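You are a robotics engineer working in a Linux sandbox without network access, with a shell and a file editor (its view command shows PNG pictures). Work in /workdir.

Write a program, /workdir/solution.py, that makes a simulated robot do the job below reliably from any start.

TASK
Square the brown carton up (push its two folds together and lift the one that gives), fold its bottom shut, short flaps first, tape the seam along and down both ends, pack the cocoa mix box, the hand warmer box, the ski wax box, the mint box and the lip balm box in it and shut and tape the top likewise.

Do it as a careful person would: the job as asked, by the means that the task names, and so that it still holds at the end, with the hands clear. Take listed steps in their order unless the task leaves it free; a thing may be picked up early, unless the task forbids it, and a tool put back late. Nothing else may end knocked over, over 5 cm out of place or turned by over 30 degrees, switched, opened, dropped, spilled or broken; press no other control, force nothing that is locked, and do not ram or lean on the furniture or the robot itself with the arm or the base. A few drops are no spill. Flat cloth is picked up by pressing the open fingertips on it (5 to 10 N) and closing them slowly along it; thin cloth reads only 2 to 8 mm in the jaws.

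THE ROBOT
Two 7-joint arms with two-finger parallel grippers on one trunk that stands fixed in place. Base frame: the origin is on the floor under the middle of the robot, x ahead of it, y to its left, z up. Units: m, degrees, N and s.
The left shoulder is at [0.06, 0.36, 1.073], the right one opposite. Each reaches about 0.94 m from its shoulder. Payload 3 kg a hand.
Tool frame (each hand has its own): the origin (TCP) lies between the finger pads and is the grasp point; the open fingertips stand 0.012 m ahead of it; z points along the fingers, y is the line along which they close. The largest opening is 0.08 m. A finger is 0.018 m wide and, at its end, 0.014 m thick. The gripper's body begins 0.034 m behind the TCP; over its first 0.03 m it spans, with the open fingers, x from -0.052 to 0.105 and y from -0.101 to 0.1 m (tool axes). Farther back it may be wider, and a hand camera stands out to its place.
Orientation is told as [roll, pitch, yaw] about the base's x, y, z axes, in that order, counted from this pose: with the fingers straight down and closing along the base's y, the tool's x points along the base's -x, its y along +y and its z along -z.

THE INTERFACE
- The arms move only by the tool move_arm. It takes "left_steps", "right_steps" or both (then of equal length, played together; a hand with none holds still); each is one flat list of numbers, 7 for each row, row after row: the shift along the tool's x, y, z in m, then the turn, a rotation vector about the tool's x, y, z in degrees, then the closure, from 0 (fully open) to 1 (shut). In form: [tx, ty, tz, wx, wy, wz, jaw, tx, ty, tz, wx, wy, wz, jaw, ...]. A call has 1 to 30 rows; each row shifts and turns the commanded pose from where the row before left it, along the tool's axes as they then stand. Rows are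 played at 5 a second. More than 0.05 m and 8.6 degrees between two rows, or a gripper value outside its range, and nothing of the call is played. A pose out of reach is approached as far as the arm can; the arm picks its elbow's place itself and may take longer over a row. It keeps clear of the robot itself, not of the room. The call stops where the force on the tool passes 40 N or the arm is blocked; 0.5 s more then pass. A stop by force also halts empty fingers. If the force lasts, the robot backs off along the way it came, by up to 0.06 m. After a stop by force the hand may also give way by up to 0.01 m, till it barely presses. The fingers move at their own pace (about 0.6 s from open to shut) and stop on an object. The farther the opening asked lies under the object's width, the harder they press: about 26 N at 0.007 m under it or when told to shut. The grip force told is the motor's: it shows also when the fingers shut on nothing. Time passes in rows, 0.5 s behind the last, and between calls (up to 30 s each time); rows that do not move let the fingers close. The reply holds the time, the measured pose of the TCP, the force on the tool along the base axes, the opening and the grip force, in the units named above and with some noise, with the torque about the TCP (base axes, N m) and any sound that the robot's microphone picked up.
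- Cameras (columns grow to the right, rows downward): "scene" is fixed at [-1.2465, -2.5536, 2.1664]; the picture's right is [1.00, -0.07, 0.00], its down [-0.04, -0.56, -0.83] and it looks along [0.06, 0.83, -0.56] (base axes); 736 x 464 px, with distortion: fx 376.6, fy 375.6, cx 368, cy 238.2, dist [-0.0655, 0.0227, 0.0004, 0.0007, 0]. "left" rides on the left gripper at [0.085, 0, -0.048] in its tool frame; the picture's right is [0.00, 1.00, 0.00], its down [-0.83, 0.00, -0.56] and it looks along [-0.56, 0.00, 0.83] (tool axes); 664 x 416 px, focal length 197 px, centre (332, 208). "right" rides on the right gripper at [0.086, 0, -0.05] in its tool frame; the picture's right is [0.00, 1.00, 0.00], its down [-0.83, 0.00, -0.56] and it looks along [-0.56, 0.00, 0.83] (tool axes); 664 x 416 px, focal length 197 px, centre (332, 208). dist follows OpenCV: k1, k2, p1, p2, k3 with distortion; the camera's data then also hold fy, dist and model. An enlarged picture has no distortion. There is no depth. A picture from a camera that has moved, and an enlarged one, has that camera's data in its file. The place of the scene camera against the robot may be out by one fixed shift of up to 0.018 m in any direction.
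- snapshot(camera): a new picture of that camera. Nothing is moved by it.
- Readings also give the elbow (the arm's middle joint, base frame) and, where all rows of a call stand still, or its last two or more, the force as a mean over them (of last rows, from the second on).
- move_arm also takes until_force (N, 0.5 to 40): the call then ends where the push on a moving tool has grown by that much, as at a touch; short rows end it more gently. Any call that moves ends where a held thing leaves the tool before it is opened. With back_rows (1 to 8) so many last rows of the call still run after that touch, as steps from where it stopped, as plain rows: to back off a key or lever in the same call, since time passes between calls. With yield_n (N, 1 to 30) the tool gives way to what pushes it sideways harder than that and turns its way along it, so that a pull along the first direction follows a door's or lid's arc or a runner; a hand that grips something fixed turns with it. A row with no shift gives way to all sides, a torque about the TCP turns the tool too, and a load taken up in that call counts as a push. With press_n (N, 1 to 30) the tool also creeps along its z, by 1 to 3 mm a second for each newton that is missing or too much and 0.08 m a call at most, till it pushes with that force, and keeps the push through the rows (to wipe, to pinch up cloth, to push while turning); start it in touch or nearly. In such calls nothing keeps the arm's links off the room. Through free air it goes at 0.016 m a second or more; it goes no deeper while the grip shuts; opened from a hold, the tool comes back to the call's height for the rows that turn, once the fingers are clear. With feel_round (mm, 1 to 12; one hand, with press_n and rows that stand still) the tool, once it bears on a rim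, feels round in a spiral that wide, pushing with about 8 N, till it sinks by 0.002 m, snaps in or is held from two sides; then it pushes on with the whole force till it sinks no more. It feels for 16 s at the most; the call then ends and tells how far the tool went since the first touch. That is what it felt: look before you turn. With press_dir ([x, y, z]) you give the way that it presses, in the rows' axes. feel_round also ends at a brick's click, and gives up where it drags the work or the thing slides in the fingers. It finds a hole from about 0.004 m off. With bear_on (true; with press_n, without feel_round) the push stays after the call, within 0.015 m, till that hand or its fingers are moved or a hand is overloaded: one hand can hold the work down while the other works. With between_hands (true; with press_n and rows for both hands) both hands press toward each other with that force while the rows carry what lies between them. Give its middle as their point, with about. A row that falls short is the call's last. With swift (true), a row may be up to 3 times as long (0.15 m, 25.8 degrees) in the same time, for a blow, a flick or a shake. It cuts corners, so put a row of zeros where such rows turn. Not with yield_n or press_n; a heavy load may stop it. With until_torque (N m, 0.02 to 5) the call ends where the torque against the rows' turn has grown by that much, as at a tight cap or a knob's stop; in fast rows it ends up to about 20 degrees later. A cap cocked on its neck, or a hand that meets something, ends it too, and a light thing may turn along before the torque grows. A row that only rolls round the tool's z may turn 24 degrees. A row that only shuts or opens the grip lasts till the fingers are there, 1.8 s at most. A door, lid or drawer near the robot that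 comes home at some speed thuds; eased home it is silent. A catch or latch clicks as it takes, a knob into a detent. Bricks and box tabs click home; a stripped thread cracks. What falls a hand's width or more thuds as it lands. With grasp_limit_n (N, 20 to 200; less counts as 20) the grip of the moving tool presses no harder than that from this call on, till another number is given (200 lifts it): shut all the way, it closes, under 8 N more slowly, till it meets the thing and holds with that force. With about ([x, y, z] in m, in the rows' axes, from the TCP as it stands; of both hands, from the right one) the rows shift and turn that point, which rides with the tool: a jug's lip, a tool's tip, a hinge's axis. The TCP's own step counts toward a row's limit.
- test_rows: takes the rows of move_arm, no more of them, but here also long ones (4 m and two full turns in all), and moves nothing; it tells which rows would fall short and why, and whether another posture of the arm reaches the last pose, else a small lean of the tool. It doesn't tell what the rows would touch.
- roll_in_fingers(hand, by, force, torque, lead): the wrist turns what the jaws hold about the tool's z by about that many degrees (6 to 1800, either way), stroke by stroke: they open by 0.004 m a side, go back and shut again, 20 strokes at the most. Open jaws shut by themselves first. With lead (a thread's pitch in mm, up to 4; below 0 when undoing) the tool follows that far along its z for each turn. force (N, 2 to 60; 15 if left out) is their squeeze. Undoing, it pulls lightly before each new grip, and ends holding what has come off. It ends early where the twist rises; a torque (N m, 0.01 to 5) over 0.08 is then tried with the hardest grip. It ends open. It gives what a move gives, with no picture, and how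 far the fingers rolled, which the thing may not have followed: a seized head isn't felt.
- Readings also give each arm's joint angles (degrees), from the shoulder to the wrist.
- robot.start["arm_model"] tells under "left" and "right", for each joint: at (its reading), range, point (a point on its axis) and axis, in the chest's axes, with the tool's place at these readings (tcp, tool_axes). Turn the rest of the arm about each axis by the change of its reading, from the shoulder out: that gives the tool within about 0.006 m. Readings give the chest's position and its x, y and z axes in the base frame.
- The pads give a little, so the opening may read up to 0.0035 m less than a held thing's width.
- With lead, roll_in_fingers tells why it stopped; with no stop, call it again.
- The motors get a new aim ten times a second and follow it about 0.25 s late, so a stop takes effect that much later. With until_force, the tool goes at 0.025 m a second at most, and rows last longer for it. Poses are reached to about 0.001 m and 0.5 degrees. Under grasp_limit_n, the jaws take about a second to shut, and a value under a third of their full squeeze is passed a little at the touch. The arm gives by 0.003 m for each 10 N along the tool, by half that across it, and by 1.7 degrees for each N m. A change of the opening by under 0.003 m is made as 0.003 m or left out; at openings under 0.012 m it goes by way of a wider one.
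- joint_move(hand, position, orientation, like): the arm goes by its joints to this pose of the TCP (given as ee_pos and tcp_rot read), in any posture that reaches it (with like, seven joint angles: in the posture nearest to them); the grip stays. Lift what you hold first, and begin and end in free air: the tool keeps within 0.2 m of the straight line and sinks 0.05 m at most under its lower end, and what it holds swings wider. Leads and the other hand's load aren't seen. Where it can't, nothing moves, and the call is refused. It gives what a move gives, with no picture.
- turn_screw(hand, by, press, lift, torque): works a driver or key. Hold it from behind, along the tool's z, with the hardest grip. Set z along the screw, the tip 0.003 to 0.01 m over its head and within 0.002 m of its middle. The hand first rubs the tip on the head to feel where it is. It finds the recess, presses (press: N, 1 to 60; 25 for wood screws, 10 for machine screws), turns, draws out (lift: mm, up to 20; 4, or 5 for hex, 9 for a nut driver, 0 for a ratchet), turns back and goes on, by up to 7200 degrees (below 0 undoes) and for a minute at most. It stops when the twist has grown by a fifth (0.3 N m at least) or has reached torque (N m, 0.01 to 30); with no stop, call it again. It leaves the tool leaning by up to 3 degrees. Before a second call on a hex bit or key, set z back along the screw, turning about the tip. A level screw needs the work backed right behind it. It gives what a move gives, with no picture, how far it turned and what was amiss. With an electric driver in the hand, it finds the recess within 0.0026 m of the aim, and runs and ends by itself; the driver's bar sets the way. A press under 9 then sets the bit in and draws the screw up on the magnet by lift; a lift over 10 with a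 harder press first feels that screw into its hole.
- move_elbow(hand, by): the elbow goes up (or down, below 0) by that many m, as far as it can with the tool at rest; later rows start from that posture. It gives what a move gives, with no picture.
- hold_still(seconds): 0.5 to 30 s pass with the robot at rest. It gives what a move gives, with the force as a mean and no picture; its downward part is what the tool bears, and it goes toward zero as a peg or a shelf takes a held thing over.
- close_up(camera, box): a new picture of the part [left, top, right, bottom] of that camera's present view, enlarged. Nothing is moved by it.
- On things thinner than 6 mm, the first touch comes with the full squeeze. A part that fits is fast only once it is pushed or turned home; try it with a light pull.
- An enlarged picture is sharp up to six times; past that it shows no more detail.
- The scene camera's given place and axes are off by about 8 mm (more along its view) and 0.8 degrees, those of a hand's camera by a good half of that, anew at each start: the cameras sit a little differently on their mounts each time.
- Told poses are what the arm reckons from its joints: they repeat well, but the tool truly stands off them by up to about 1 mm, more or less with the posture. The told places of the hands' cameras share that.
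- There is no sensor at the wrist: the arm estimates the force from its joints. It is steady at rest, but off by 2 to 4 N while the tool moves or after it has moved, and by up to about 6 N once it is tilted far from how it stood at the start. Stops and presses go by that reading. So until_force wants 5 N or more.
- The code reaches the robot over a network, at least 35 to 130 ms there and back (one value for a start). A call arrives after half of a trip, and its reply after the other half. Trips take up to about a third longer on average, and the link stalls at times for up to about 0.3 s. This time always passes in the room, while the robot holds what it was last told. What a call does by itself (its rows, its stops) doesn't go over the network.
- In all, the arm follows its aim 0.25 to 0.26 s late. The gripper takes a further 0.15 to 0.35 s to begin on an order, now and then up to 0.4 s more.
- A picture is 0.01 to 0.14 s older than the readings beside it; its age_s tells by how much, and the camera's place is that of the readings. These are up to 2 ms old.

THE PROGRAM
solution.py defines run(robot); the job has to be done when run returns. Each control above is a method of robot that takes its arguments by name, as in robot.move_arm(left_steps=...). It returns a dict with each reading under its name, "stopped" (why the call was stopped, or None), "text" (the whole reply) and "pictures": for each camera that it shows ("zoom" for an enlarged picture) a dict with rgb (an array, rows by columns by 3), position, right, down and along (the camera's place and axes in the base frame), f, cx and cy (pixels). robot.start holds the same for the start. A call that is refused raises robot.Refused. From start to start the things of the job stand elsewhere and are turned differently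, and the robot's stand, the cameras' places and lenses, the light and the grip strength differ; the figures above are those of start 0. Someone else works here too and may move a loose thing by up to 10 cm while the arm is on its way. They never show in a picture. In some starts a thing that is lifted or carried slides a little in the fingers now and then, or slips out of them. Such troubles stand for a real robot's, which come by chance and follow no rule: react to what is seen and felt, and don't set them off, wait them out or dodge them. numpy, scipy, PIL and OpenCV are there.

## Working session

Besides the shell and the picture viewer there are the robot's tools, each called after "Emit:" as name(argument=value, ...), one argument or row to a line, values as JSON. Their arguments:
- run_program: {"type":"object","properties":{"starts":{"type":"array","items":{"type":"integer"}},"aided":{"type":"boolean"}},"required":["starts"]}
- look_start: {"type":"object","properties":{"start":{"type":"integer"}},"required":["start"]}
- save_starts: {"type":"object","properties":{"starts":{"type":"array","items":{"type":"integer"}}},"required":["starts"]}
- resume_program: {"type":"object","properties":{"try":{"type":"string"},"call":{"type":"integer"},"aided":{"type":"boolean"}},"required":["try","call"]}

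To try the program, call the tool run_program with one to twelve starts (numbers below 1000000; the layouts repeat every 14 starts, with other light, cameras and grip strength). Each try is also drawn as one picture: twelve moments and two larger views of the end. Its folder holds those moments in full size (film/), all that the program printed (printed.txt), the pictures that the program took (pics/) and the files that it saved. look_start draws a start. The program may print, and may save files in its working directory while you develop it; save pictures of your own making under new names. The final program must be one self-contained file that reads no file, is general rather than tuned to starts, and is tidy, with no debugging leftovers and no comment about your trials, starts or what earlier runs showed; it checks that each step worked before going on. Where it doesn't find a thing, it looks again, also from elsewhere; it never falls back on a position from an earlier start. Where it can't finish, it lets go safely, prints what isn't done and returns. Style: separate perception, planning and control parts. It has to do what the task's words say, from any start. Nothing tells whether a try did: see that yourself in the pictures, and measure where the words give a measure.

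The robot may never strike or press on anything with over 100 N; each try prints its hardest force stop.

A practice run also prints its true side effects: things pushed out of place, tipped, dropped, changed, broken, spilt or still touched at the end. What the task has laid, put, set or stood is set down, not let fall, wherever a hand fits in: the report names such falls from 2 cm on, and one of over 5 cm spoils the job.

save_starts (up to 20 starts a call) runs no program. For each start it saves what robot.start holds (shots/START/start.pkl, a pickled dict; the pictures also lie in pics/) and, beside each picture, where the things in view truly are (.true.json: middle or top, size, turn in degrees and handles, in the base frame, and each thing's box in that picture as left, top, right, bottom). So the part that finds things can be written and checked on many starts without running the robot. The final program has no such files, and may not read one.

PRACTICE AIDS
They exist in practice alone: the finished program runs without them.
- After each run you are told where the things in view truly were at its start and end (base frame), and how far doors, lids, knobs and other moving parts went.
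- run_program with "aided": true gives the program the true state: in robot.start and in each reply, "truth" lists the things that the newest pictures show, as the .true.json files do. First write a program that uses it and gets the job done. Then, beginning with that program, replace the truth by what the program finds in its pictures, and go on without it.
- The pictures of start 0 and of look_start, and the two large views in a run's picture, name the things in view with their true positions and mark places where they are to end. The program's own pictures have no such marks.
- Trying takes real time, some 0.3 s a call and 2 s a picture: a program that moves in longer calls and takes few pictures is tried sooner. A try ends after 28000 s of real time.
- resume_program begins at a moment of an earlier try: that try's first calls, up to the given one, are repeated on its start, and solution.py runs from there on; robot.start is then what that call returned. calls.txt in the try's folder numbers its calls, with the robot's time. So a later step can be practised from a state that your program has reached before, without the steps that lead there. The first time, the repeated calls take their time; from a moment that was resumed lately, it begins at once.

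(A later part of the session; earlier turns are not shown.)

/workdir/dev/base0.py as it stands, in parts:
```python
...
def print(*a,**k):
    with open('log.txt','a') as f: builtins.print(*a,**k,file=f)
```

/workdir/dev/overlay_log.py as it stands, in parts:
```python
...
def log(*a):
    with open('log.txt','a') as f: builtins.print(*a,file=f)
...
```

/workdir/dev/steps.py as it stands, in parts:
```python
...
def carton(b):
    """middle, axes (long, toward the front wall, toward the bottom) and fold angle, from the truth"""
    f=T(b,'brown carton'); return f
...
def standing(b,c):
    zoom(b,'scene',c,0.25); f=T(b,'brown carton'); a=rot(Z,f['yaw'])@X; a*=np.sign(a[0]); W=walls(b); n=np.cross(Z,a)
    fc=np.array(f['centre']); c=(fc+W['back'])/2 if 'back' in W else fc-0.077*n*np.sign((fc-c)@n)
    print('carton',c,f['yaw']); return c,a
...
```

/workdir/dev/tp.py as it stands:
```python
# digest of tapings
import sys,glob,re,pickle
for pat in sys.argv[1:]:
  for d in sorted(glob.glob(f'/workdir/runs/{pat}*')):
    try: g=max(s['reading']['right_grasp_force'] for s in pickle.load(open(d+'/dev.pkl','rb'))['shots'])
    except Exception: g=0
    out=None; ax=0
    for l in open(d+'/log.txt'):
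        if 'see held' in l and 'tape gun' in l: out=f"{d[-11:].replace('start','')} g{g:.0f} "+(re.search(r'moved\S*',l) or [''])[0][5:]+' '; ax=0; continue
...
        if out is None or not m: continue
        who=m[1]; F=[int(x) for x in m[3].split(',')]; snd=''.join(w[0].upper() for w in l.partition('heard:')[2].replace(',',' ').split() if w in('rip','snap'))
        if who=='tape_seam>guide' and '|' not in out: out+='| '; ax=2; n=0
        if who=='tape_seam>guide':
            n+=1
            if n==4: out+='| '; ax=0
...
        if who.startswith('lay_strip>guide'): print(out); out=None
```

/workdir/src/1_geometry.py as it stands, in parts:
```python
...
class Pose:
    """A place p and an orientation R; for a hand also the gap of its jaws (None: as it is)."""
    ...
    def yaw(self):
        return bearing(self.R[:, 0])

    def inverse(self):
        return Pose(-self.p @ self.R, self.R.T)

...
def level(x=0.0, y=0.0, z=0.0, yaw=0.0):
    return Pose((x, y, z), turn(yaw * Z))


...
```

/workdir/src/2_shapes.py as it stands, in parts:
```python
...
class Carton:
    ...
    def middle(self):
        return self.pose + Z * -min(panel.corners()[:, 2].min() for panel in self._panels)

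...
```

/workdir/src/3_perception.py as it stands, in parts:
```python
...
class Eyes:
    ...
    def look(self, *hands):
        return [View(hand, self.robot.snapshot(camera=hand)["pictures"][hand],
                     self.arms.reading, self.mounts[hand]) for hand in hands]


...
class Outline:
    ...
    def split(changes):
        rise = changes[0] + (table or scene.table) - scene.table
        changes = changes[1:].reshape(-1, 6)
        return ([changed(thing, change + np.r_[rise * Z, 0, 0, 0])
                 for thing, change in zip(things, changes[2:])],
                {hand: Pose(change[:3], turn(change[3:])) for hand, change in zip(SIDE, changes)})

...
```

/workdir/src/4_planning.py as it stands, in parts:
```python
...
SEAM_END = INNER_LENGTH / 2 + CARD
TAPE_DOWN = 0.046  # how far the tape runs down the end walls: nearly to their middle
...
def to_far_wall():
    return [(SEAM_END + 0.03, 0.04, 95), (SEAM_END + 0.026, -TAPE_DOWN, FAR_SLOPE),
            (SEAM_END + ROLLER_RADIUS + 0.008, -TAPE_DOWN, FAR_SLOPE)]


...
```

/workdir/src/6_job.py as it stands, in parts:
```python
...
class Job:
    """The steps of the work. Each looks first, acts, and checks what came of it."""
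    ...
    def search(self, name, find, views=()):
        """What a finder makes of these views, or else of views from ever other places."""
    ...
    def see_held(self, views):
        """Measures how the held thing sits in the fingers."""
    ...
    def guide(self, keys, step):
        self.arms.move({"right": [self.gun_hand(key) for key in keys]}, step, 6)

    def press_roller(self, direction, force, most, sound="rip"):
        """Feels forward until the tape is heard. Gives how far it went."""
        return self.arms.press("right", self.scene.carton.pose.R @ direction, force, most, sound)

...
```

```bash
cd /workdir; cat src/5_control.py
```

```text
# ======================================================================================
# Control
# ======================================================================================

class Arms:
    """Plays paths of hand poses on the robot and keeps its latest readings."""

    MAX_ROWS = 30
    PLAIN_POSTURE = [0, 0, 0, 120, 0, 60, 0]

    def __init__(self, robot):
        self.robot = robot
        self.reading = dict(robot.start)
        self.aim = {hand: self.pose(hand) for hand in SIDE}  # the commanded poses
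        self.heard = []  # the latest sounds
        self.missed = []  # the poses that an arm has failed to reach

    def pose(self, hand):
        return hand_pose(self.reading, hand)

    def twist(self, hand):
        """The hand's twist, counted through whole turns as its last joint has made them."""
        last_joint = self.reading[hand + "_joint angles"][6]
        return nearest(swing_and_twist(self.pose(hand).R)[1], SIDE[hand] * last_joint)

    def force(self, hand):
        return np.array(self.reading[hand + "_force"])

    def resync(self, hand):
        self.aim[hand] = self.pose(hand).with_gap(self.aim[hand].gap)

    def note(self, reply):
        self.reading.update(reply)
        for line in reply["text"].splitlines():
            self.heard += line.partition("heard:")[2].replace(",", " ").split()
        return reply

    def sounds_of(self, action):
        self.heard = []
        action()
        return list(self.heard)

    def wait(self, seconds):
        self.note(self.robot.hold_still(seconds=seconds))

    def is_wound_up(self, hand):
        """Whether the upper arm has drifted far round, which costs it reach and room."""
        return np.abs(self.reading[hand + "_joint angles"])[[0, 2]].max() > 40

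    def is_overstretched(self, hand):
        """Whether the elbow has gone past straight, from where rows cannot bend it again."""
        return self.reading[hand + "_joint angles"][3] < 30

    def unwind(self, hand):
        """Goes back to the plain posture, with the hand about where it is."""
        with suppress(self.robot.Refused):
            self.note(self.robot.joint_move(
                hand=hand, position=self.reading[hand + "_ee_pos"],
                orientation=self.reading[hand + "_tcp_rot"], like=self.PLAIN_POSTURE))
            self.resync(hand)

    def move(self, paths, step=0.008, swing=5.0, **options):
        """Follows paths in rows of at most this step and swing. Tells if a touch ended it,
        where until_force asks for one; any other stop is a Trouble."""
        rows, aims = self._rows(paths, step, swing)
        for first in range(0, len(aims), self.MAX_ROWS):
            last = min(first + self.MAX_ROWS, len(aims))
            steps = {hand + "_steps": np.ravel(rows[hand][first:last]).tolist() for hand in paths}
            try:
                reply = self.note(self.robot.move_arm(**steps, **options))
            except self.robot.Refused as refusal:
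                raise Trouble(f"a move was refused ({refusal})") from refusal
            self.aim.update(aims[last - 1])
            short = [hand for hand in paths if f"{hand} hand out of reach" in reply["text"]]
            missed = [hand for hand in short if self.pose(hand).apart(self.aim[hand])[0] > 0.012]
            self.missed += [self.aim[hand] for hand in missed]
            for hand in SIDE if reply["stopped"] else paths if "press_n" in options else short:
                self.resync(hand)  # a stop eases both hands off
            if reply["stopped"]:
                if "as much as was asked" in reply["stopped"]:
                    return True
                raise Trouble(reply["stopped"])
            if missed:
                raise Trouble(f"the {missed[0]} arm cannot reach a pose")
        return False

    def grip(self, hand, gap, **options):
        try:
            self.move({hand: [self.aim[hand].with_gap(gap)]}, **options)
        except Trouble:  # a jolt halts the jaws, and eases the hand off
            self.move({hand: [self.aim[hand].with_gap(gap) + 0.001 * Z]})

    def press(self, hand, direction, force, most, sound, step=0.002):
        """Feels forward, from at least two steps off, until the hand pushes with a force, a
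        sound is heard or it has gone as far as it may. Gives how far it went."""
        start, pushes, heard = self.aim[hand], [], len(self.heard)
        for gone in np.arange(step, most + step / 2, step):
            self.move({hand: [start + gone * direction] * 4})  # still rows give a mean force
            pushes.append(-self.force(hand) @ direction)
            if sound in self.heard[heard:] or pushes[-1] - np.mean(pushes[:2]) > force:
                break
        return gone

    def _rows(self, paths, step, swing):
        """The rows for move_arm by hand, and the commanded poses after each row."""
        rows, aims = {hand: [] for hand in paths}, []
        now = {hand: self.aim[hand] for hand in paths}
        for leg in zip(*paths.values()):
            starts, goals = now, dict(zip(paths, leg))
            count = max(np.divide(starts[hand].apart(goal), (step, swing)).max()
                        for hand, goal in goals.items())
            count = max(int(np.ceil(count - 1e-6)), 1)
            for share in np.arange(1, count + 1) / count:
                after = {hand: starts[hand].toward(goal, share) for hand, goal in goals.items()}
                for hand, pose in after.items():
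                    change = now[hand].inverse() @ pose
                    rows[hand].append([*change.p, *turn_vector(change.R), 1 - pose.gap / FULL_GAP])
                aims.append(after)
                now = after
        return rows, aims
```

```bash
cd /workdir; grep -n "gun\|GUN\|SLOPE\|TAPE_DOWN\|SEAM" src/4_planning.py src/2_shapes.py | cut -c1-160 | head -90; python3 dev/tp.py 075 | cut -c1-260 | head -50
```

```text
src/4_planning.py:11:GUN_PLACE = (0.7, -0.42)  # where the right hand can get at the gun from all sides
src/4_planning.py:14:SEAM_END = INNER_LENGTH / 2 + CARD
src/4_planning.py:15:TAPE_DOWN = 0.046  # how far the tape runs down the end walls: nearly to their middle
src/4_planning.py:16:FAR_SLOPE, NEAR_SLOPE = 106.0, 3.0  # of the gun on these walls
src/4_planning.py:17:CUTTING_SLOPE = 50.0
src/4_planning.py:18:GUN_GRIP = Pose((-0.171, HANDLE.pose.p[1], -0.006), tool(pitch=14))  # in the gun's frame
src/4_planning.py:19:GUN_READY = (SEAM_END + 0.035, 0.01, 50, -0.17, 40)  # the key at which the gun comes and goes
src/4_planning.py:367:def taking_gun(gun):
src/4_planning.py:369:    the hand rests on the handle. Both contacts keep the gun from turning in the jaws."""
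src/4_planning.py:372:    return {"right": [gun.pose @ (GUN_GRIP + (x, 0, z)).with_gap(gap) for x, z, gap in keys]}
src/4_planning.py:375:def gun_at(carton, along, height, slope, aside=0.0, lean=0.0):
src/4_planning.py:376:    """The gun's pose for a key: its roller's place along the seam and over it, its slope, and
src/4_planning.py:379:    The roller lays tape while the gun stands at 10 to 125 degrees to a face; at about 135
src/4_planning.py:387:    return [(SEAM_END + 0.03, 0.04, 95), (SEAM_END + 0.026, -TAPE_DOWN, FAR_SLOPE),
src/4_planning.py:388:            (SEAM_END + ROLLER_RADIUS + 0.008, -TAPE_DOWN, FAR_SLOPE)]
src/4_planning.py:393:    arc = [(SEAM_END - 0.002 + 0.014 * cos(angle), 0.014 * sin(angle) - 0.002,
src/4_planning.py:394:            FAR_SLOPE - angle / 5) for angle in (10, 40, 70)]
src/4_planning.py:395:    return [*arc, (SEAM_END - 0.008, ROLLER_RADIUS + 0.006, 85)]
src/4_planning.py:401:    arc = [(0.002 - SEAM_END - 0.014 * sin(angle), (height + 0.002) * cos(angle) - 0.002,
src/4_planning.py:403:    return ([(SEAM_END - 0.04, height, 75), (SEAM_END - 0.09, height, 75)],
src/4_planning.py:404:            [(0.06 - SEAM_END, height, 65), (0.01 - SEAM_END, height, 52), *arc,
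src/4_planning.py:405:             (-SEAM_END - ROLLER_RADIUS - 0.006, -0.008, NEAR_SLOPE)])
src/4_planning.py:409:    back, slope = -SEAM_END - 0.045, CUTTING_SLOPE
src/4_planning.py:410:    return [(back, -TAPE_DOWN, slope), (back, 0.025, 60), (-SEAM_END, 0.05, 60),
src/4_planning.py:411:            (SEAM_END / 2, 0.05, slope, -0.11, 20), GUN_READY]
src/4_planning.py:498:    return (np.maximum(-low, high) < (SEAM_END + 0.004, INNER_WIDTH / 2 + 0.008, RIM + 0.004)).all()
src/4_planning.py:630:        """The gun may shove those boxes aside that cannot get to the table's edge by it."""
src/4_planning.py:671:# ---- Getting a tape gun back that has slipped out of the fingers ----
src/4_planning.py:673:def can_take(scene, gun):
src/4_planning.py:674:    """Whether the gun lies so that it can be taken for taping."""
src/4_planning.py:675:    grasp, blocks = gun.pose @ GUN_GRIP.with_gap(0.048), scene.blocks(without=[gun.name])
src/4_planning.py:676:    return gun.pose.R[2, 2] > cos(5) and is_free(scene, "right", grasp, blocks, 0.002)
src/4_planning.py:679:def fetching(scene, gun):
src/4_planning.py:680:    """The drag that brings the gun to where it can be handled, or at least nearer to that."""
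src/4_planning.py:685:        before, after = (each.bulk().pose.p[:2] - GUN_PLACE for each in (gun, dragged))
src/4_planning.py:688:    return (dragging(scene, gun, is_handy)
src/4_planning.py:689:            or dragging(scene, gun, lambda dragged: gain(dragged) > 0.1)
src/4_planning.py:690:            or dragging(scene, gun, lambda dragged: gain(dragged) > 0.03))
src/4_planning.py:693:def hoisting(scene, gun):
src/4_planning.py:694:    """The right hand's pose at the end of the handle, and the one above it at which the gun
src/4_planning.py:696:    end, across = gun.pose @ HANDLE_END, gun.pose.R[:, 1]
src/4_planning.py:699:    blocks, down = scene.blocks(without=[gun.name]), unit(across * across[2] - Z)
src/4_planning.py:705:        hanging = pinch + (share * (gun.bulk().pose.p - end) + 0.33 * Z)
src/4_planning.py:707:                and clearance(pinch @ palm_points(), gun.blocks()) > 0.004):
src/4_planning.py:713:    """The way on which the hanging gun is swung away from the robot and laid on its proper side,
src/4_planning.py:722:        end = turn((90 - lean) * Y) @ (HANDLE_END + (-ROLLER_RADIUS, 0, GUN_AXIS_HEIGHT))
src/4_planning.py:723:        edge = (ROLLER_RADIUS + 0.02 * (1 - lean / 90), 0, -GUN_AXIS_HEIGHT)
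src/2_shapes.py:31:GUN_AXIS_HEIGHT = 0.029  # of the gun's middle plane when it lies on the table
src/2_shapes.py:40:HANDLE_END = np.array([-0.275, 0.0325, 0])  # where the gun can swing clear of the palm
src/2_shapes.py:41:GUN_HEAD = Block.spanning((-0.165, 0.012), (-0.012, 0.113), (-0.029, 0.029))
src/2_shapes.py:42:GUN_STANCES = [  # on its side plate, as it should lie; overturned; three ways on its edge
src/2_shapes.py:44:        (GUN_AXIS_HEIGHT, 0, 0), (0.037, -4, 180), (0.146, -21, -90), (0.012, -6.5, 90),
src/2_shapes.py:113:    """The tape gun. Its pose is that of its roller, with x pointing away from the handle."""
src/2_shapes.py:115:    name = "tape gun"
src/2_shapes.py:121:        return [HANDLE.placed(self.pose), GUN_HEAD.placed(self.pose)]
src/2_shapes.py:204:    gun: Gun = None
src/2_shapes.py:212:        things = [self.carton, self.gun, self.leaflet, *self.loose.values(),
075_15 g41 [1,-2,3][0,-1,-1] (1) 0 0 1 1 0 1 1 4R (5) (4R) | (-3) -2 -2 -2 -2 3R (3RRR) (2RRRR) | (0R) -1 -2 -4 -9 (-10R) (-2S) (0) 
075_15 g41 [0,-2,5][0,-1,-1] (0) 0 -1 -1 0 0 1 2 5 6R (5) (6R) | (-4) -3 -2 -2 -2 3R (6RR) (1RRRR) | (-1R) -2 -4 -7 -9 -12 (-13R) (-2SRSR) (0S) 
075_16 g38 [0,-2,2][0,-1,-1] (1) 0 1 2 0 1 4 5 8R (6) (5R) | (-5) -4 -4 -2 2R (3RRR) (3RRRR) | (2R) 0 1 -1 -5 -10 (-9R) (-2S) (0) 
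075_16 g38 [-1,-2,4][-1,-2,-1] (2) 3 1 1 1 1 4 6R (6) (6R) | (-4) -2 -3 -3R (-3RR) (-1RRRR) | (1R) 0 2 -2 -6 -9 (-12R) (-2SRRS) (1) 
075_18 g43 [-1,-2,4][-1,-2,-1] (2) 1 0 1 2 2 4 6R (5) (7R) | (-3) -2 -2 -1 5R (7RRR) (5RRRR) | (1R) 1 2 1 -2 -4 -6 (-8R) (2) 0 0S (2) 
075_18 g43 [1,-1,4][-1,-2,0] (1) 1 0 0 0 1 2 5R (6) (6R) | (-2) -1 -2 3R (8RRR) (4RRRR) | (1) 1 0 1 -4R (-8R) (-2SRRS) (1) 
075_19 g27 [0,-2,5][0,-2,-1] (-1) 1 0 0 1 2 4 6R (4) (3R) | (-6) -6 -6 -5 -4 2R (4RRR) (0RRRR) | (1) -1 0 0 -2 -5R (-6R) (-1w23) -1 -2 -1 -1 (0S) 
075_19 g27 [0,-2,7][-1,-3,-1] (1) 1 0 0 0 1 3 6R (4) (5R) | (-7) -5 -6 -6 -1R (1RRR) (0RRRR) | (0) -1 1 0 -2R (-7R) (0SRw23) (0S) 
075_20 g28 [-1,-2,4][0,-1,0] (1) 1 1 2 0 1 3 5 6R (5) (4R) | (-6) -6 -6 -4R (4RRR) (1RRRR) | (1R) 0 0 -2 -6 -10 (-14R) (0w23) 0 -1 -1 -3S (0) 
075_20 g28 [0,-1,6][0,-2,0] (0) 0 2 1 0 0 2 3 4R (6) (4R) | (-6) -5 -6 -4 -2 1R (4RRR) (2RRRR) | (0R) 0 -1 -2 -6 -9 (-13R) (0SRw24) (0Sw24) 
```

```bash
cd /workdir; sed -n 1,30p src/4_planning.py; sed -n 340,412p src/4_planning.py; sed -n 25,48p src/2_shapes.py; cat dev/tp.py; for r in 070 076 077 078 079; do python3 dev/tp.py $r | cut -c1-200; done | head -70
```

```text
# ======================================================================================
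# Planning: paths are lists of hand poses, by hand
# ======================================================================================

SHOULDER = np.array([0.06, 0.36, 1.073])
FULL_STRETCH = 0.712  # from a shoulder to its wrist
USUAL_TABLE = 0.75  # a table's height, until it has been measured
WORK_PLACE = (0.66, -0.06)  # where both arms can work on the carton
WORK_YAW = -15.0
WORK_AREA = ((0.555, 0.92), (-0.5, 0.42))  # x and y within which boxes may be laid
GUN_PLACE = (0.7, -0.42)  # where the right hand can get at the gun from all sides
SPREAD = -68.0  # about where the long flaps stay once they have been spread

SEAM_END = INNER_LENGTH / 2 + CARD
TAPE_DOWN = 0.046  # how far the tape runs down the end walls: nearly to their middle
FAR_SLOPE, NEAR_SLOPE = 106.0, 3.0  # of the gun on these walls
CUTTING_SLOPE = 50.0
GUN_GRIP = Pose((-0.171, HANDLE.pose.p[1], -0.006), tool(pitch=14))  # in the gun's frame
GUN_READY = (SEAM_END + 0.035, 0.01, 50, -0.17, 40)  # the key at which the gun comes and goes

# Two stacks of boxes, askew so that the fingers find room: middle and yaw in the carton.
FAR_STACK, NEAR_STACK = (0.043, -0.008, 27.0), (-0.046, 0.013, 207.0)
STACKS = dict(zip(GOODS, (FAR_STACK, FAR_STACK, NEAR_STACK, NEAR_STACK, NEAR_STACK)))
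FLOOR, RIM = 2 * CARD - 0.001, LONG_HINGE + SHORT_HINGE - 0.002  # inside, over the table
PICK_PLAY, RELEASE_PLAY = 0.022, 0.008  # of the jaws round a box
GRASP_DEPTH = 0.004  # of the TCP under a box's top


def placed(frame, paths):
    return {hand: [frame @ pose for pose in path] for hand, path in paths.items()}
           for angle in np.linspace(first, 100, 14)]
    entry = way[0] + 0.035 * side * Y
    path = [entry + (0, 0.02 * side, 0.07), entry, *way, way[-1] + (0, 0.04 * side, 0.06)]
    return placed(carton.middle, {hand: path})


def holding_seam(carton):
    """The left hand's two fingers shut both long flaps at the seam's near end."""
    top = np.array([-0.075, 0, LONG_HINGE + CARD / 2 + TIP * cos(40) + FINGER_HALF * sin(40)])
    keys = ((0.1, 0.08), (0.045, 0.08), (0.03, 0.07), (0.015, 0.06), (0.005, 0.055),
            (-0.008, 0.055))
    way = [Pose(top + height * Z, tool(pitch=40), gap) for height, gap in keys]
    return placed(carton.middle, {"left": way})


def holding_beside_seam(carton):
    """From there the left hand goes over to holding the carton beside the seam, with its
    fingers far apart so that it cannot turn; then away."""
    start = carton.middle.inverse() @ holding_seam(carton)["left"][-1]
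    down = Pose((0, 0.052, start.p[2]), tool(-90, 40), FULL_GAP)
    way = [start + (-0.01, 0, 0.05), start + (0, 0.12, 0.06), down + (-0.04, 0.07, 0.05),
           down + 0.025 * Z, down, down + (0, 0.03, 0.08)]
    return placed(carton.middle, {"left": way})


# ---- Taping ----

def taking_gun(gun):
    """Down over the handle, forward until a finger butts against the roll, and on down until
    the hand rests on the handle. Both contacts keep the gun from turning in the jaws."""
    keys = ((-0.009, 0.08, 0.048), (-0.009, 0.005, 0.048), (-0.009, 0.005, 0.028),
            (0.004, 0.005, 0.028), (0.004, -0.008, 0.028))
    return {"right": [gun.pose @ (GUN_GRIP + (x, 0, z)).with_gap(gap) for x, z, gap in keys]}


def gun_at(carton, along, height, slope, aside=0.0, lean=0.0):
    """The gun's pose for a key: its roller's place along the seam and over it, its slope, and
    how far it is beside the seam and leans over to its side.

    The roller lays tape while the gun stands at 10 to 125 degrees to a face; at about 135
    the blade cuts.
    """
    return carton.middle @ Pose((along, aside, LONG_HINGE + CARD / 2 + height),
                                turn(slope * Y) @ turn((90 - lean) * X))


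def to_far_wall():
    return [(SEAM_END + 0.03, 0.04, 95), (SEAM_END + 0.026, -TAPE_DOWN, FAR_SLOPE),
            (SEAM_END + ROLLER_RADIUS + 0.008, -TAPE_DOWN, FAR_SLOPE)]


def over_far_edge():
    """From the top of the far wall round its edge, to just over the seam."""
    arc = [(SEAM_END - 0.002 + 0.014 * cos(angle), 0.014 * sin(angle) - 0.002,
            FAR_SLOPE - angle / 5) for angle in (10, 40, 70)]
    return [*arc, (SEAM_END - 0.008, ROLLER_RADIUS + 0.006, 85)]


def along_seam(height):
    """At the height at which the roller presses: the far half, and the near half with the
    way round the edge to just before the near wall."""
    arc = [(0.002 - SEAM_END - 0.014 * sin(angle), (height + 0.002) * cos(angle) - 0.002,
            48 - angle / 4) for angle in (0, 25, 50, 75)]
    return ([(SEAM_END - 0.04, height, 75), (SEAM_END - 0.09, height, 75)],
            [(0.06 - SEAM_END, height, 65), (0.01 - SEAM_END, height, 52), *arc,
             (-SEAM_END - ROLLER_RADIUS - 0.006, -0.008, NEAR_SLOPE)])


def from_near_wall():
    back, slope = -SEAM_END - 0.045, CUTTING_SLOPE
    return [(back, -TAPE_DOWN, slope), (back, 0.025, 60), (-SEAM_END, 0.05, 60),
            (SEAM_END / 2, 0.05, slope, -0.11, 20), GUN_READY]

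    "hand warmer box": ("orange", (0.100, 0.052, 0.036)),
    "ski wax box": ("yellow", (0.095, 0.045, 0.028)),
    "mint box": ("green", (0.080, 0.046, 0.024)),
    "lip balm box": ("red", (0.075, 0.040, 0.022)),
}

GUN_AXIS_HEIGHT = 0.029  # of the gun's middle plane when it lies on the table
ROLLER_RADIUS = 0.012
ROLL = [Block(level(-0.106, 0.0595, 0, yaw), (0.106, 0.0211, 0.048))  # bars that make up a disc
        for yaw in np.arange(0, 180, 22.5)]
ROLLER = [Block(level(yaw=yaw), (0.0235, 0.0097, 0.048)) for yaw in range(0, 180, 45)]
SIDE_PLATE = [Block(level(-0.125, 0.045, -0.028), (0.114, 0.066, 0.002)),
              Block(level(-0.089, 0.013, -0.028, -9), (0.184, 0.028, 0.002)),
              Block(level(-0.047, 0.033, -0.028, -40), (0.105, 0.03, 0.002))]
HANDLE = Block.spanning((-0.295, -0.163), (0.0215, 0.0435), (-0.015, 0.015))
HANDLE_END = np.array([-0.275, 0.0325, 0])  # where the gun can swing clear of the palm
GUN_HEAD = Block.spanning((-0.165, 0.012), (-0.012, 0.113), (-0.029, 0.029))
GUN_STANCES = [  # on its side plate, as it should lie; overturned; three ways on its edge
    Pose(height * Z, turn(pitch * Y) @ turn(roll * X)) for height, pitch, roll in (
        (GUN_AXIS_HEIGHT, 0, 0), (0.037, -4, 180), (0.146, -21, -90), (0.012, -6.5, 90),
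        (0.061, 25.5, -90))]

LEAFLET = Block.spanning((-0.005, 0.04), (-0.22, 0.22), (0, 0.28)).placed(Pose(R=turn(20 * Y)))

# digest of tapings
import sys,glob,re,pickle
for pat in sys.argv[1:]:
  for d in sorted(glob.glob(f'/workdir/runs/{pat}*')):
    try: g=max(s['reading']['right_grasp_force'] for s in pickle.load(open(d+'/dev.pkl','rb'))['shots'])
    except Exception: g=0
    out=None; ax=0
    for l in open(d+'/log.txt'):
        if 'see held' in l and 'tape gun' in l: out=f"{d[-11:].replace('start','')} g{g:.0f} "+(re.search(r'moved\S*',l) or [''])[0][5:]+' '; ax=0; continue
        m=re.match(r'\s+\d+ t\S+ (\S+) r\[(\S+?)\]F\[(\S+?)\]w([\d.]+)',l)
        if out is None or not m: continue
        who=m[1]; F=[int(x) for x in m[3].split(',')]; snd=''.join(w[0].upper() for w in l.partition('heard:')[2].replace(',',' ').split() if w in('rip','snap'))
        if who=='tape_seam>guide' and '|' not in out: out+='| '; ax=2; n=0
        if who=='tape_seam>guide':
            n+=1
            if n==4: out+='| '; ax=0
        out+=(f"{F[ax]}{snd} " if 'press' in who else f"({F[ax]}{snd}{'w'+m[4] if float(m[4])>22.25 else ''}) ")
        if who.startswith('lay_strip>guide'): print(out); out=None
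070_13 g25 [-2,-2,4][0,-3,-1] (2) 3 3 3 4 6 7R (6) (6R) | (-6R) -6 -5 1 5 (5RRR) (2RRRR) | (5) 4 4 4 3 0R (-4R) (3w23) 3 3 2 2 (2S) 
070_13 g25 [-3,-2,6][-1,-3,-1] (3) 3 2 3 3 5 6R (6) (7R) | (-6R) -6 0 4 8 (6RRR) (1RRRR) | (2) 2 2 2 -2R (-4R) (2SRw23) (2S) 
070_14 g36 [-1,-2,3][0,-1,-1] (-2) -3 -2 -3 -2 -2 0 2R (1) (3R) | (0) 1 0 0 2 7R (11RRR) (6RRRR) | (-4R) -4 -4 -7 -9 -13 (-15R) (-2) -5S (-2) 
070_14 g36 [-1,-2,3][0,-2,0] (-2) -2 -1 -1 -2 -1R (1) (1R) | (0) 1 0 0 5R (8RRR) (4RRRR) | (-3R) -3 -3 -6 -9 -11 (-14R) (-2SRRw23) (-2S) 
070_21 g30 [-1,-2,7][0,-2,0] (0) 0 0 0 0 1 2 3R (3) (4R) | (-6) -6 -6 -4R (1RRR) (-2RRRR) | (-1R) 0 -1 -2 -6 -8 (-12R) (-1w23) -1 -2 -1 -4S (-1) 
070_21 g30 [1,-2,4][0,-1,0] (-1) 0 0 0 0 0 3 5R (5) (4R) | (-6) -6 -6 -6 -3 2R (6RRR) (2RRRR) | (1R) 0 -1 -2 -5 -8 (-12R) (0SRw24) (-2S) 
070_23 g37 [-1,-2,5][-1,-2,-1] (-6) -4 -4 -4 -4 -6 -2 -2 1R (0) (-2R) | (-5) -4 -4 -2R (2RRR) (2RRRR) | (-6R) -8 -9 -10 -13 -16 (-20R) (-7S) (-5) 
070_23 g37 [-1,-2,6][-1,-3,-1] (-4) -6 -5 -4 -3 -6 -2 0R (-1) (1R) | (-5) -5 -4 -2 3R (3RRR) (-1RRRR) | (-5R) -7 -7 -6 -8 -13 -16 (-16R) (-8SRRS) (-5) 
070_26 g43 [-1,-1,5][0,-3,0] (2) 2 2 1 0 0 2 3 5R (5) (7R) | (-5) -5 -6 -5 -3 1R (4RRR) (2RRRR) | (-1R) -1 0 -2 -6 -8 (-8R) (0) 0 -2S (2) 
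070_26 g43 [1,-1,2][0,-1,0] (0) -1 -1 -1 -2 -1 -1 2 3R (6) (5R) | (-6) -5 -5 -5 -4R (2RRR) (0RRRR) | (1R) 2 0 -3 -7 (-12R) (1SRRw23) (0S) 
076_17 g32 [-1,-1,6][0,-1,0] (4) 4 4 4 5 5 7 9R (8) (9R) | (-2) -1 -1 0 4R (6RRR) (5RRRR) | (5R) 4 4 2 -3 (-4R) (4w23) 4S (4) 
076_17 g32 [-1,-2,6][-1,-1,-1] (5) 6 6 5 5 5 8 10R (9) (9RR) | (-2) -1 0 0 0 3 8R (10RRR) (8RRRR) | (6R) 5 4 2 0 -2 (-6R) (5SRRw23) (5S) 
078_29 g37 [-4,-2,5][0,-3,-1] (1) 2 2 1 1 2 5 6R (5) (4R) | (-6) -5 -5 -2R (3RRR) (-1RRRR) | (1) 0 -3R (-6R) (-1) 0 -1 -3S (-1) 
078_30 g21 [1,-1,6][-1,-2,0] (-2) -1 -2 0 -1 0 3 2R (1) (2) | (-6) -5 -5 -3 3SR (4RRR) (1RRRR) | (-2R) -2 -2 -2 -4 -8 -9 (-8Rw23) (-2w24) -2 -2 -3 -2 (-1Sw24) 
078_30 g21 [1,-1,7][-1,-2,0] (-1) -2 -1 -2 -1 0 3 3R (2) (2) | (-5SR) -5 -4 0 3 6 (8RRR) (3RRRR) | (-2) -2 -2 -1 -1 -5R (-9R) (-3w24) -2 -3 -2 -2 (0Sw23) 
078_30 g21 [1,-1,4][0,-1,0] (-2) -1 0 0 0 0 1 2R (1) (2) | (-6) -4 -4 1SR (2RRR) (2RRRR) | (0) 0 0 -2 -5R (-9R) (-1w24) -1 0 -1 -1 (-2Sw23) 
078_32 g42 [-4,-1,8][0,-5,0] (0) 1 1 1 1 1 2 4R (4) (7R) | (-6) -5 -3 3R (4RRR) (0RRRR) | (-1R) -2 -1 -3 -8 -10 (-11R) (0) 0 -2S (0) 
078_33 g31 [-4,-1,5][0,-2,0] (0) 0 1 1 0 2 4 5R (4) (4R) | (-5) -4 -4 -1R (4RRR) (-3RRRR) | (1R) 0 0 0 -7 (-9R) (-1w23) 0 0 0 -1 (0Sw23) 
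078_34 g35 [-1,-2,6][-1,-1,-1] (-2) -2 -2 -2 -2 -2 0 2R (3) (6R) | (-3) -3 -3 -3 0 4R (7RRR) (3RRRR) | (0R) 0 -1 -4 -6 -9 (-12R) (1) -3S (-2) 
078_37 g33 [0,-1,7][-1,-2,0] (1) 2 1 0 1 -1 0 3 5R (5) (5R) | (-6) -5 -5 1R (3RRR) (0RRRRR) | (0R) -1 0 -3 -7 -10 (-12R) (-1) -1 -4S (-2) 
078_40 g41 [-2,-1,6][0,-3,0] (-3) -5 -4 -4 -4 -2 -1 2R (1) (2R) | (-2) -2 -1 4R (5RRR) (1RRRR) | (-6R) -5 -4 -8 -11 -14 (-15R) (-6S) (-2) 
078_41 g37 [-3,-2,6][0,-2,-1] (-1) 0 1 0 -1 2 4R (4) (3R) | (-2) 0 -1 -2 6R (6RRR) (0RRRR) | (0R) -2 -3 -5 -7 -8 -11 (-16R) (0) -2S (-2) 
079_30 g21 [0,-1,8][-1,-2,0] (-2) -1 -1 -1 0 2 3R (3w22.4) (3w22.4) (-1) (2w22.8) (1Rw23.2) | (-5R) -5 -5 0 5 (5RRR) (1RRRR) | (-2) 0 -2 -2 -4R (-8R) (-1w23.6) -2 -1 -1 -1 -1 -2 -4S (-2w22.4) 
```

```bash
cd /workdir; sed -n 1,24p src/2_shapes.py; sed -n 108,217p src/2_shapes.py
```

```text
# ======================================================================================
# Shapes: the hand and the things of the job
# ======================================================================================

FULL_GAP = 0.08
TIP = 0.012  # the fingertips stand this far ahead of the TCP
FINGER_HALF = 0.009
PALM = [  # the hand's body, rear block, camera, its bracket and the wrist; with a point spacing
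    (Block.spanning((-0.02, 0.02), (-0.102, 0.102), (-0.1, -0.034)), 0.011),
    (Block.spanning((-0.055, -0.02), (-0.016, 0.016), (-0.083, -0.047)), 0.012),
    (Block(Pose((0.0935, 0, -0.0688), turn(-25 * Y)), (0.028, 0.044, 0.025)), 0.012),
    (Block.spanning((0.02, 0.08), (-0.016, 0.016), (-0.09, -0.064)), 0.016),
    (Block.spanning((-0.05, 0.05), (-0.055, 0.055), (-0.26, -0.11)), 0.04)]

CARD = 0.004
INNER_LENGTH, INNER_WIDTH = 0.2195, 0.1505
LONG_HINGE, SHORT_HINGE = 0.0505, 0.047  # from the carton's middle, along its tube
FLAP = 0.076
FLAT_SKEW = 88.0
LEFT, RIGHT, FAR, NEAR = range(4)  # the flaps of the upper end of a standing carton
LONG_FLAPS, SHORT_FLAPS = [LEFT, RIGHT], [FAR, NEAR]

GOODS = {  # in packing order
    "cocoa mix box": ("blue", (0.105, 0.052, 0.036)),
        return [(GOODS[self.name][0], self.blocks()[0])]


@dataclass(frozen=True)
class Gun:
    """The tape gun. Its pose is that of its roller, with x pointing away from the handle."""
    pose: Pose
    name = "tape gun"

    def lies_flat(self):
        return abs(self.pose.R[2, 2]) > cos(20)

    def blocks(self):
        return [HANDLE.placed(self.pose), GUN_HEAD.placed(self.pose)]

    def bulk(self):
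        return Block(Pose(self.pose @ ROLL[0].pose.p), (0.075, 0.075, 0.054))

    def parts(self):
        """The side plate has no colour to go by, but hides much unless it lies underneath."""
        parts = [("red", HANDLE), *(("tape", bar) for bar in ROLL + ROLLER),
                 *((None, bar) for bar in SIDE_PLATE if self.pose.R[2, 2] < 0.5)]
        return [(colour, block.placed(self.pose)) for colour, block in parts]


@dataclass(frozen=True)
class Leaflet:
    """The instructions that stand behind the work. Their pose is the middle of their foot."""
    pose: Pose
    name = "leaflet"

    def blocks(self):
        return [LEAFLET.placed(self.pose)]


@dataclass(frozen=True)
class Carton:
    """The carton. Its pose lies on the table under its middle, x pointing off the robot.

    It is "flat", "lying" on a short wall with its tube along x, or "standing" with its long
    walls along x. Flaps are 0 in line with their wall and 90 when shut; the first four are
    those of the upper (or farther) end.
    """
    pose: Pose
    stance: str
    skew: float = 0.0
    flaps: np.ndarray = field(default_factory=lambda: np.zeros(8))
    name = "carton"

    @cached_property
    def _panels(self):
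        """The long walls, the short walls and the flaps, about the middle."""
        leaning = turn(self.skew * X) @ Z
        long, short, tube = {"flat": (Y, leaning, X), "lying": (leaning, Y, X),
                             "standing": (X, turn(self.skew * Z) @ Y, Z)}[self.stance]
        pairs = ((long, INNER_LENGTH, short, INNER_WIDTH, LONG_HINGE),
                 (short, INNER_WIDTH, long, INNER_LENGTH, SHORT_HINGE))
        walls, flaps = [], [None] * 8
        for index, (pair, side) in enumerate(product(pairs, (1, -1))):
            run, length, other, spacing, hinge = pair
            out = side * unit(other - run * (other @ run))
            middle = side * other * spacing / 2 + out * CARD / 2
            walls.append(Block(Pose(middle, np.column_stack([run, out, tube])),
                               (length, CARD, 2 * hinge)))
            for number, end in ((index, tube), (index + 4, -tube)):
                along = end * cos(self.flaps[number]) - out * sin(self.flaps[number])
                axes = np.column_stack([run, np.cross(along, run), along])
                flaps[number] = Block(Pose(middle + end * hinge + along * FLAP / 2, axes),
                                      (length - CARD, CARD, FLAP))
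        return walls + flaps

    @cached_property
    def middle(self):
        return self.pose + Z * -min(panel.corners()[:, 2].min() for panel in self._panels)

    def blocks(self):
        return [panel.placed(self.middle) for panel in self._panels]

    def parts(self):
        return [("brown", block) for block in self.blocks()]

    def is_open(self):
        """Whether it stands on a shut end, ready to be packed."""
        return self.stance == "standing" and self.flaps[4:].min() > 45

    def bent(self, numbers, angles):
        flaps = self.flaps.copy()
        flaps[numbers] = angles
        return replace(self, flaps=flaps)


@dataclass
class Scene:
    """What is known of the table and of the things on it."""
    table: float
    carton: Carton = None
    gun: Gun = None
    loose: dict = field(default_factory=dict)  # the boxes on the table, by name
    packed: dict = field(default_factory=dict)  # those in the carton, in its frame
    instead: list = field(default_factory=list)  # other shapes that the carton may be in
    missed: list = field(default_factory=list)  # hand poses that have proved out of reach
    leaflet: Leaflet = None

    def blocks(self, without=()):
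        things = [self.carton, self.gun, self.leaflet, *self.loose.values(),
                  *(Box(name, self.carton.pose @ box.pose) for name, box in self.packed.items())]
        return [block for thing in things if thing and thing.name not in without
                for block in thing.blocks()]
```

```bash
cd /workdir; cat > dev/fw.py <<'E'
# far wall: seen skew against force at first rip
import sys,glob,re
rows=[]
for d in sorted(glob.glob('/workdir/runs/0[5-9]*')):
    try: L=open(d+'/log.txt').read().splitlines()
    except Exception: continue
    sk=None;on=False
    for l in L:
        m=re.search(r'see carton.*standing.*yaw(\S+) skew(\S+)',l)
        if m: yaw,sk=float(m[1]),float(m[2])
        if 'see held' in l and 'tape gun' in l and 'moved' in l: on=True;F=[];mv=re.search(r'moved(\S*)',l)[1];rip=False;continue
        if on:
            m=re.match(r'\s+\d+ t\S+ (\S+) r\[(\S+?)\]F\[(\S+?)\]w([\d.]+)',l)
            if not m: continue
            if 'press' in m[1]:
                F.append(int(m[3].split(',')[0])); rip='rip' in l; tr=re.findall(r'\](\S+/\S+)',l)
            elif F:
                rows.append((sk,d[-11:],yaw,tr,mv,F,rip)); on=False
for r in sorted(rows,key=lambda r:r[0]): print(*r[:5],'dF %.1f'%(r[5][-1]-sum(r[5][:3])/3),'n',len(r[5]),r[6])
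E
python3 dev/fw.py | tail -70
```

```text
-2.8 070_start21 -14.6 ['165/90'] [-1,-2,7][0,-2,0] dF 3.0 n 7 True
-2.8 078_start34 -15.5 ['164/90'] [-1,-2,6][-1,-1,-1] dF 4.0 n 7 True
-2.7 075_start16 -15.2 ['165/90'] [0,-2,2][0,-1,-1] dF 7.0 n 8 True
-2.7 078_start29 -14.7 ['165/90'] [-4,-2,5][0,-3,-1] dF 4.3 n 7 True
-2.6 /061_start1 -16.0 ['165/90'] [5,-1,11][0,0,0] dF 6.7 n 8 False
-2.6 /061_start2 -14.9 ['164/90'] [-2,-2,4][0,-1,-1] dF 4.7 n 6 False
-2.4 /051_start3 -14.8 ['165/90'] [1,0,-4] dF 4.0 n 6 True
-2.3 /050_start0 -16.1 ['164/90'] [2,-1,-4] dF 4.0 n 7 True
-2.3 /051_start3 -15.3 ['165/90'] [3,-1,-3] dF 2.7 n 7 True
-2.3 /051_start3 -14.7 ['165/90'] [1,0,-4] dF 2.3 n 5 True
-2.2 /051_start3 -14.1 ['166/90'] [1,-1,-3] dF 3.3 n 7 True
-2.2 /051_start9 -15.1 ['165/90'] [0,-1,2] dF 3.0 n 7 True
-2.1 063_start10 -15.9 ['164/90'] [-2,-1,3][0,-1,0] dF 5.7 n 7 False
-1.2 078_start40 -14.7 ['165/90'] [-2,-1,6][0,-3,0] dF 6.3 n 7 True
-1.1 /061_start9 -15.1 ['164/90'] [-1,-2,4][0,-1,-1] dF 6.3 n 9 False
-1.1 078_start32 -14.5 ['165/90'] [-4,-1,8][0,-5,0] dF 3.0 n 7 True
-0.9 /062_start1 -14.9 ['165/90'] [1,-2,6][-1,-2,-1] dF 5.0 n 10 False
-0.9 063_start11 -15.2 ['165/90'] [0,-2,6][0,-2,0] dF 5.3 n 11 False
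-0.8 075_start15 -14.9 ['165/90'] [1,-2,3][0,-1,-1] dF 3.7 n 8 True
-0.8 075_start19 -12.8 ['167/90'] [0,-2,5][0,-2,-1] dF 5.7 n 7 True
-0.7 075_start18 -14.9 ['165/90'] [-1,-2,4][-1,-2,-1] dF 5.3 n 7 True
-0.7 075_start20 -15.0 ['165/90'] [-1,-2,4][0,-1,0] dF 4.7 n 8 True
-0.6 /060_start3 -16.1 ['164/90'] [17,-1,4][0,0,0] dF 2.3 n 11 True
-0.6 /062_start2 -14.4 ['-14/90'] [-3,-2,5][0,-2,-1] dF 0.7 n 3 True
-0.5 /060_start3 -15.9 ['164/90'] [15,-1,3][0,0,0] dF 1.7 n 12 True
-0.5 /063_start4 -14.8 ['165/90'] [0,-1,5][0,-2,0] dF 6.0 n 10 False
-0.5 070_start23 -15.0 ['165/90'] [-1,-2,5][-1,-2,-1] dF 5.0 n 8 True
-0.5 070_start26 -15.1 ['165/90'] [-1,-1,5][0,-3,0] dF 3.3 n 8 True
-0.5 075_start15 -14.9 ['-15/90'] [0,-2,5][0,-1,-1] dF 6.7 n 9 True
-0.5 075_start18 -15.2 ['-15/90'] [1,-1,4][-1,-2,0] dF 4.7 n 7 True
-0.4 /063_start5 -14.9 ['165/90'] [0,-3,3][0,-1,-1] dF 5.3 n 13 False
-0.4 /067_start5 -14.8 ['-15/90'] [1,-3,6][-1,-3,-1] dF 5.0 n 9 True
-0.4 070_start13 -14.2 ['165/90'] [-2,-2,4][0,-3,-1] dF 4.0 n 6 True
-0.4 078_start41 -14.8 ['165/90'] [-3,-2,6][0,-2,-1] dF 3.7 n 6 True
-0.3 /061_start3 -14.4 ['165/90'] [-1,-2,5][0,-2,-1] dF 1.3 n 13 False
-0.3 /063_start4 -15.2 ['-15/90'] [-1,-2,6][-1,-3,-1] dF 6.0 n 6 True
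-0.3 /063_start4 -15.1 ['-14/90'] [0,-2,5][0,-3,-1] dF 4.0 n 6 True
-0.3 /063_start5 -15.3 ['-16/90'] [-1,-3,6][-1,-3,-1] dF 3.0 n 8 True
-0.3 /063_start5 -14.0 ['-14/90'] [-1,-3,6][-1,-3,-1] dF 3.0 n 9 True
-0.3 /066_start5 -15.3 ['-15/90'] [-2,-3,6][-1,-3,-1] dF 4.0 n 9 True
-0.3 075_start19 -15.5 ['-15/90'] [0,-2,7][-1,-3,-1] dF 5.7 n 7 True
-0.2 /062_start2 -14.3 ['165/90'] [-3,-2,5][0,-2,-1] dF 5.0 n 7 False
-0.2 /067_start5 -15.5 ['-16/90'] [0,-3,4][-1,-2,-1] dF 4.3 n 8 True
-0.2 070_start14 -14.0 ['166/90'] [-1,-2,3][0,-1,-1] dF 4.7 n 7 True
-0.1 /051_start6 -15.0 ['-15/90'] [0,0,0] dF 3.3 n 6 True
-0.1 /062_start9 -13.6 ['166/90'] [-1,-2,4][0,-1,-1] dF 5.0 n 10 False
-0.1 /063_start5 -14.9 ['-15/90'] [0,-3,6][-1,-3,-1] dF 3.0 n 8 True
-0.1 /063_start5 -14.6 ['-15/90'] [-1,-3,1][0,-1,-1] dF 4.3 n 9 True
-0.1 070_start23 -15.7 ['-16/90'] [-1,-2,6][-1,-3,-1] dF 5.0 n 7 True
-0.1 075_start20 -14.6 ['-15/90'] [0,-1,6][0,-2,0] dF 3.0 n 8 True
-0.0 /051_start6 -14.2 ['166/90'] [1,-1,0] dF 4.3 n 9 True
-0.0 /067_start5 -14.6 ['-14/90'] [-1,-2,7][0,-3,-1] dF 4.0 n 9 True
0.0 070_start26 -14.4 ['-14/90'] [1,-1,2][0,-1,0] dF 4.0 n 8 True
-0.0 076_start17 -15.8 ['-15/90'] [-1,-2,6][-1,-1,-1] dF 4.3 n 7 True
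-0.0 078_start33 -13.8 ['166/90'] [-4,-1,5][0,-2,0] dF 4.3 n 7 True
0.1 /051_start6 -15.0 ['-15/90'] [0,-2,0] dF 3.3 n 7 True
0.2 /051_start6 -15.7 ['-16/90'] [0,-1,-1] dF 3.0 n 7 True
0.2 /063_start4 -14.0 ['-14/90'] [-2,-2,7][-1,-3,-1] dF 3.7 n 7 True
0.2 070_start14 -15.8 ['-15/90'] [-1,-2,3][0,-2,0] dF 0.3 n 5 True
0.2 076_start17 -15.1 ['166/90'] [-1,-1,6][0,-1,0] dF 5.0 n 7 True
0.3 /051_start6 -15.5 ['-15/90'] [1,-2,-1] dF 2.7 n 7 True
0.5 070_start13 -14.0 ['-15/90'] [-3,-2,6][-1,-3,-1] dF 3.3 n 6 True
1.8 063_start10 -15.3 ['-15/90'] [-3,-1,1][0,0,0] dF 2.7 n 5 True
1.8 063_start10 -14.7 ['-15/90'] [-3,-1,3][0,-2,0] dF 4.0 n 5 True
2.1 070_start21 -15.8 ['-16/90'] [1,-2,4][0,-1,0] dF 5.0 n 7 True
2.4 075_start16 -15.8 ['-16/90'] [-1,-2,4][-1,-2,-1] dF 4.3 n 7 True
2.5 /062_start3 -13.2 ['-13/90'] [0,-2,6][-1,-2,-1] dF 3.0 n 8 True
2.6 /062_start3 -12.7 ['-12/90'] [-1,-2,5][0,-3,-1] dF 4.3 n 8 True
2.9 /063_start8 -15.2 ['-16/90'] [-1,-2,6][0,-3,-1] dF 4.0 n 6 True
2.9 /063_start8 -14.9 ['-16/90'] [-2,-1,5][0,-2,0] dF 4.0 n 6 True
```

```bash
cd /workdir; cat > dev/overlay_exp.py <<'E'

def exp_far(s):
    arms=s.arms; c0=s.scene.carton
    keys=to_far_wall(); s.guide(keys[:1],0.03); s.see_held(s.eyes.look('left'))
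    for yaw,slope,mode in ((-3.2,106,'plain'),(-3.2,114,'plain'),(-3.2,106,'ramp'),(-3.2,106,'dab'),(0,106,'dab'),(-3.2,102,'plain'),(-8,106,'plain'),(-8,114,'plain'),(0,106,'plain'),(-3.2,114,'dab'),(-3.2,106,'plain'),(-3.2,114,'ramp')):
        piv=c0.middle@Pose(SEAM_END*X); s.scene.carton=replace(c0,pose=piv@level(yaw=yaw)@piv.inverse()@c0.pose)
        log('PROBE',yaw,slope,mode); arms.heard=[]
        try:
            s.guide([(keys[1][0],-TAPE_DOWN,slope),(keys[-1][0],-TAPE_DOWN,slope)],0.012)
            along=keys[-1][0]-s.press_roller(-X,5.5,0.018)-0.003
            if mode=='dab':
                for h in (-0.04,-0.028,-0.016): s.guide([(along+0.007,h,slope),(along-0.003,h+0.003,slope),(along+0.007,h+0.006,slope),(along-0.003,h+0.009,slope)],0.012)
            else:
                s.guide([(along,up-TAPE_DOWN,slope) for up in (0,0.006)],0.003)
                s.guide([(along-(0.009 if mode=='ramp' else 0.002),-0.004,slope)],0.005)
            s.guide([(keys[1][0],-0.004,slope),(keys[0][0],0.08,90)],0.012)
            s.guide([keys[0]],0.02)
        except Trouble as t: log('TROUBLE',t)
    raise SystemExit
Job.tape_far_wall=exp_far
E
cat dev/build.sh; cat dev/resume.py; head -3 runs/080_start30/printed.txt; grep -n "" runs/080_start30/calls.txt | sed -n '1,3p'
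```

```text
#!/bin/bash
# build.sh [overlay ...]
cd /workdir; cat src/[1-6]_*.py > solution.py
for o in "$@"; do cat dev/overlay_$o.py >> solution.py; done
python3 -m py_compile solution.py && wc -l solution.py
# resume.py RUN_NUMBER CALL : appends an overlay that restores the job's state as it was at that call
import sys,glob,pickle,base64
a=sys.argv[1].split("_"); d=glob.glob(f"/workdir/runs/{int(a[0]):03d}_"+("start"+a[1] if len(a)>1 else "*")+"/")[0]; D=pickle.load(open(d+"dev.pkl","rb"))
if len(sys.argv)<3: print({k:v[0] for k,v in D['states'].items()}); sys.exit()
c=int(sys.argv[2]); blob=base64.b64encode(pickle.dumps(D['states'][c])).decode()
open('/workdir/solution.py','a').write(f'''

import base64
def unplain(x):
    if isinstance(x,tuple) and x and isinstance(x[0],str):
        k=x[0]
        if k=='Pose': return Pose(*x[1:])
        if k in('Box','Gun','Carton','Scene','Leaflet'): return globals()[k](*[unplain(v) for v in x[1:]])
    if isinstance(x,dict): return {{k:unplain(v) for k,v in x.items()}}
    if isinstance(x,list): return [unplain(v) for v in x]
    return x
_all_steps=Job.steps
def _resumed(s):
    what,scene,home,mounts=pickle.loads(base64.b64decode("{blob}"))
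    s.scene,s.gun_home=unplain(scene),unplain(home); DEV['call']={c}; s.surveyed=True
    if mounts is not None: s.eyes.mounts=unplain(mounts)
    steps=_all_steps(s); return steps[[w for w,_ in steps].index(what):]
Job.steps=_resumed
''')
print(d,c,D['states'][c][0])
1:1 1.6 s move_arm
2:2 1.6 s snapshot
3:3 1.8 s snapshot
```

```bash
cd /workdir; dev/build.sh log exp && python3 dev/resume.py 78_30 132
```

```text
2474 solution.py
/workdir/runs/078_start30/ 132 tape the bottom
```

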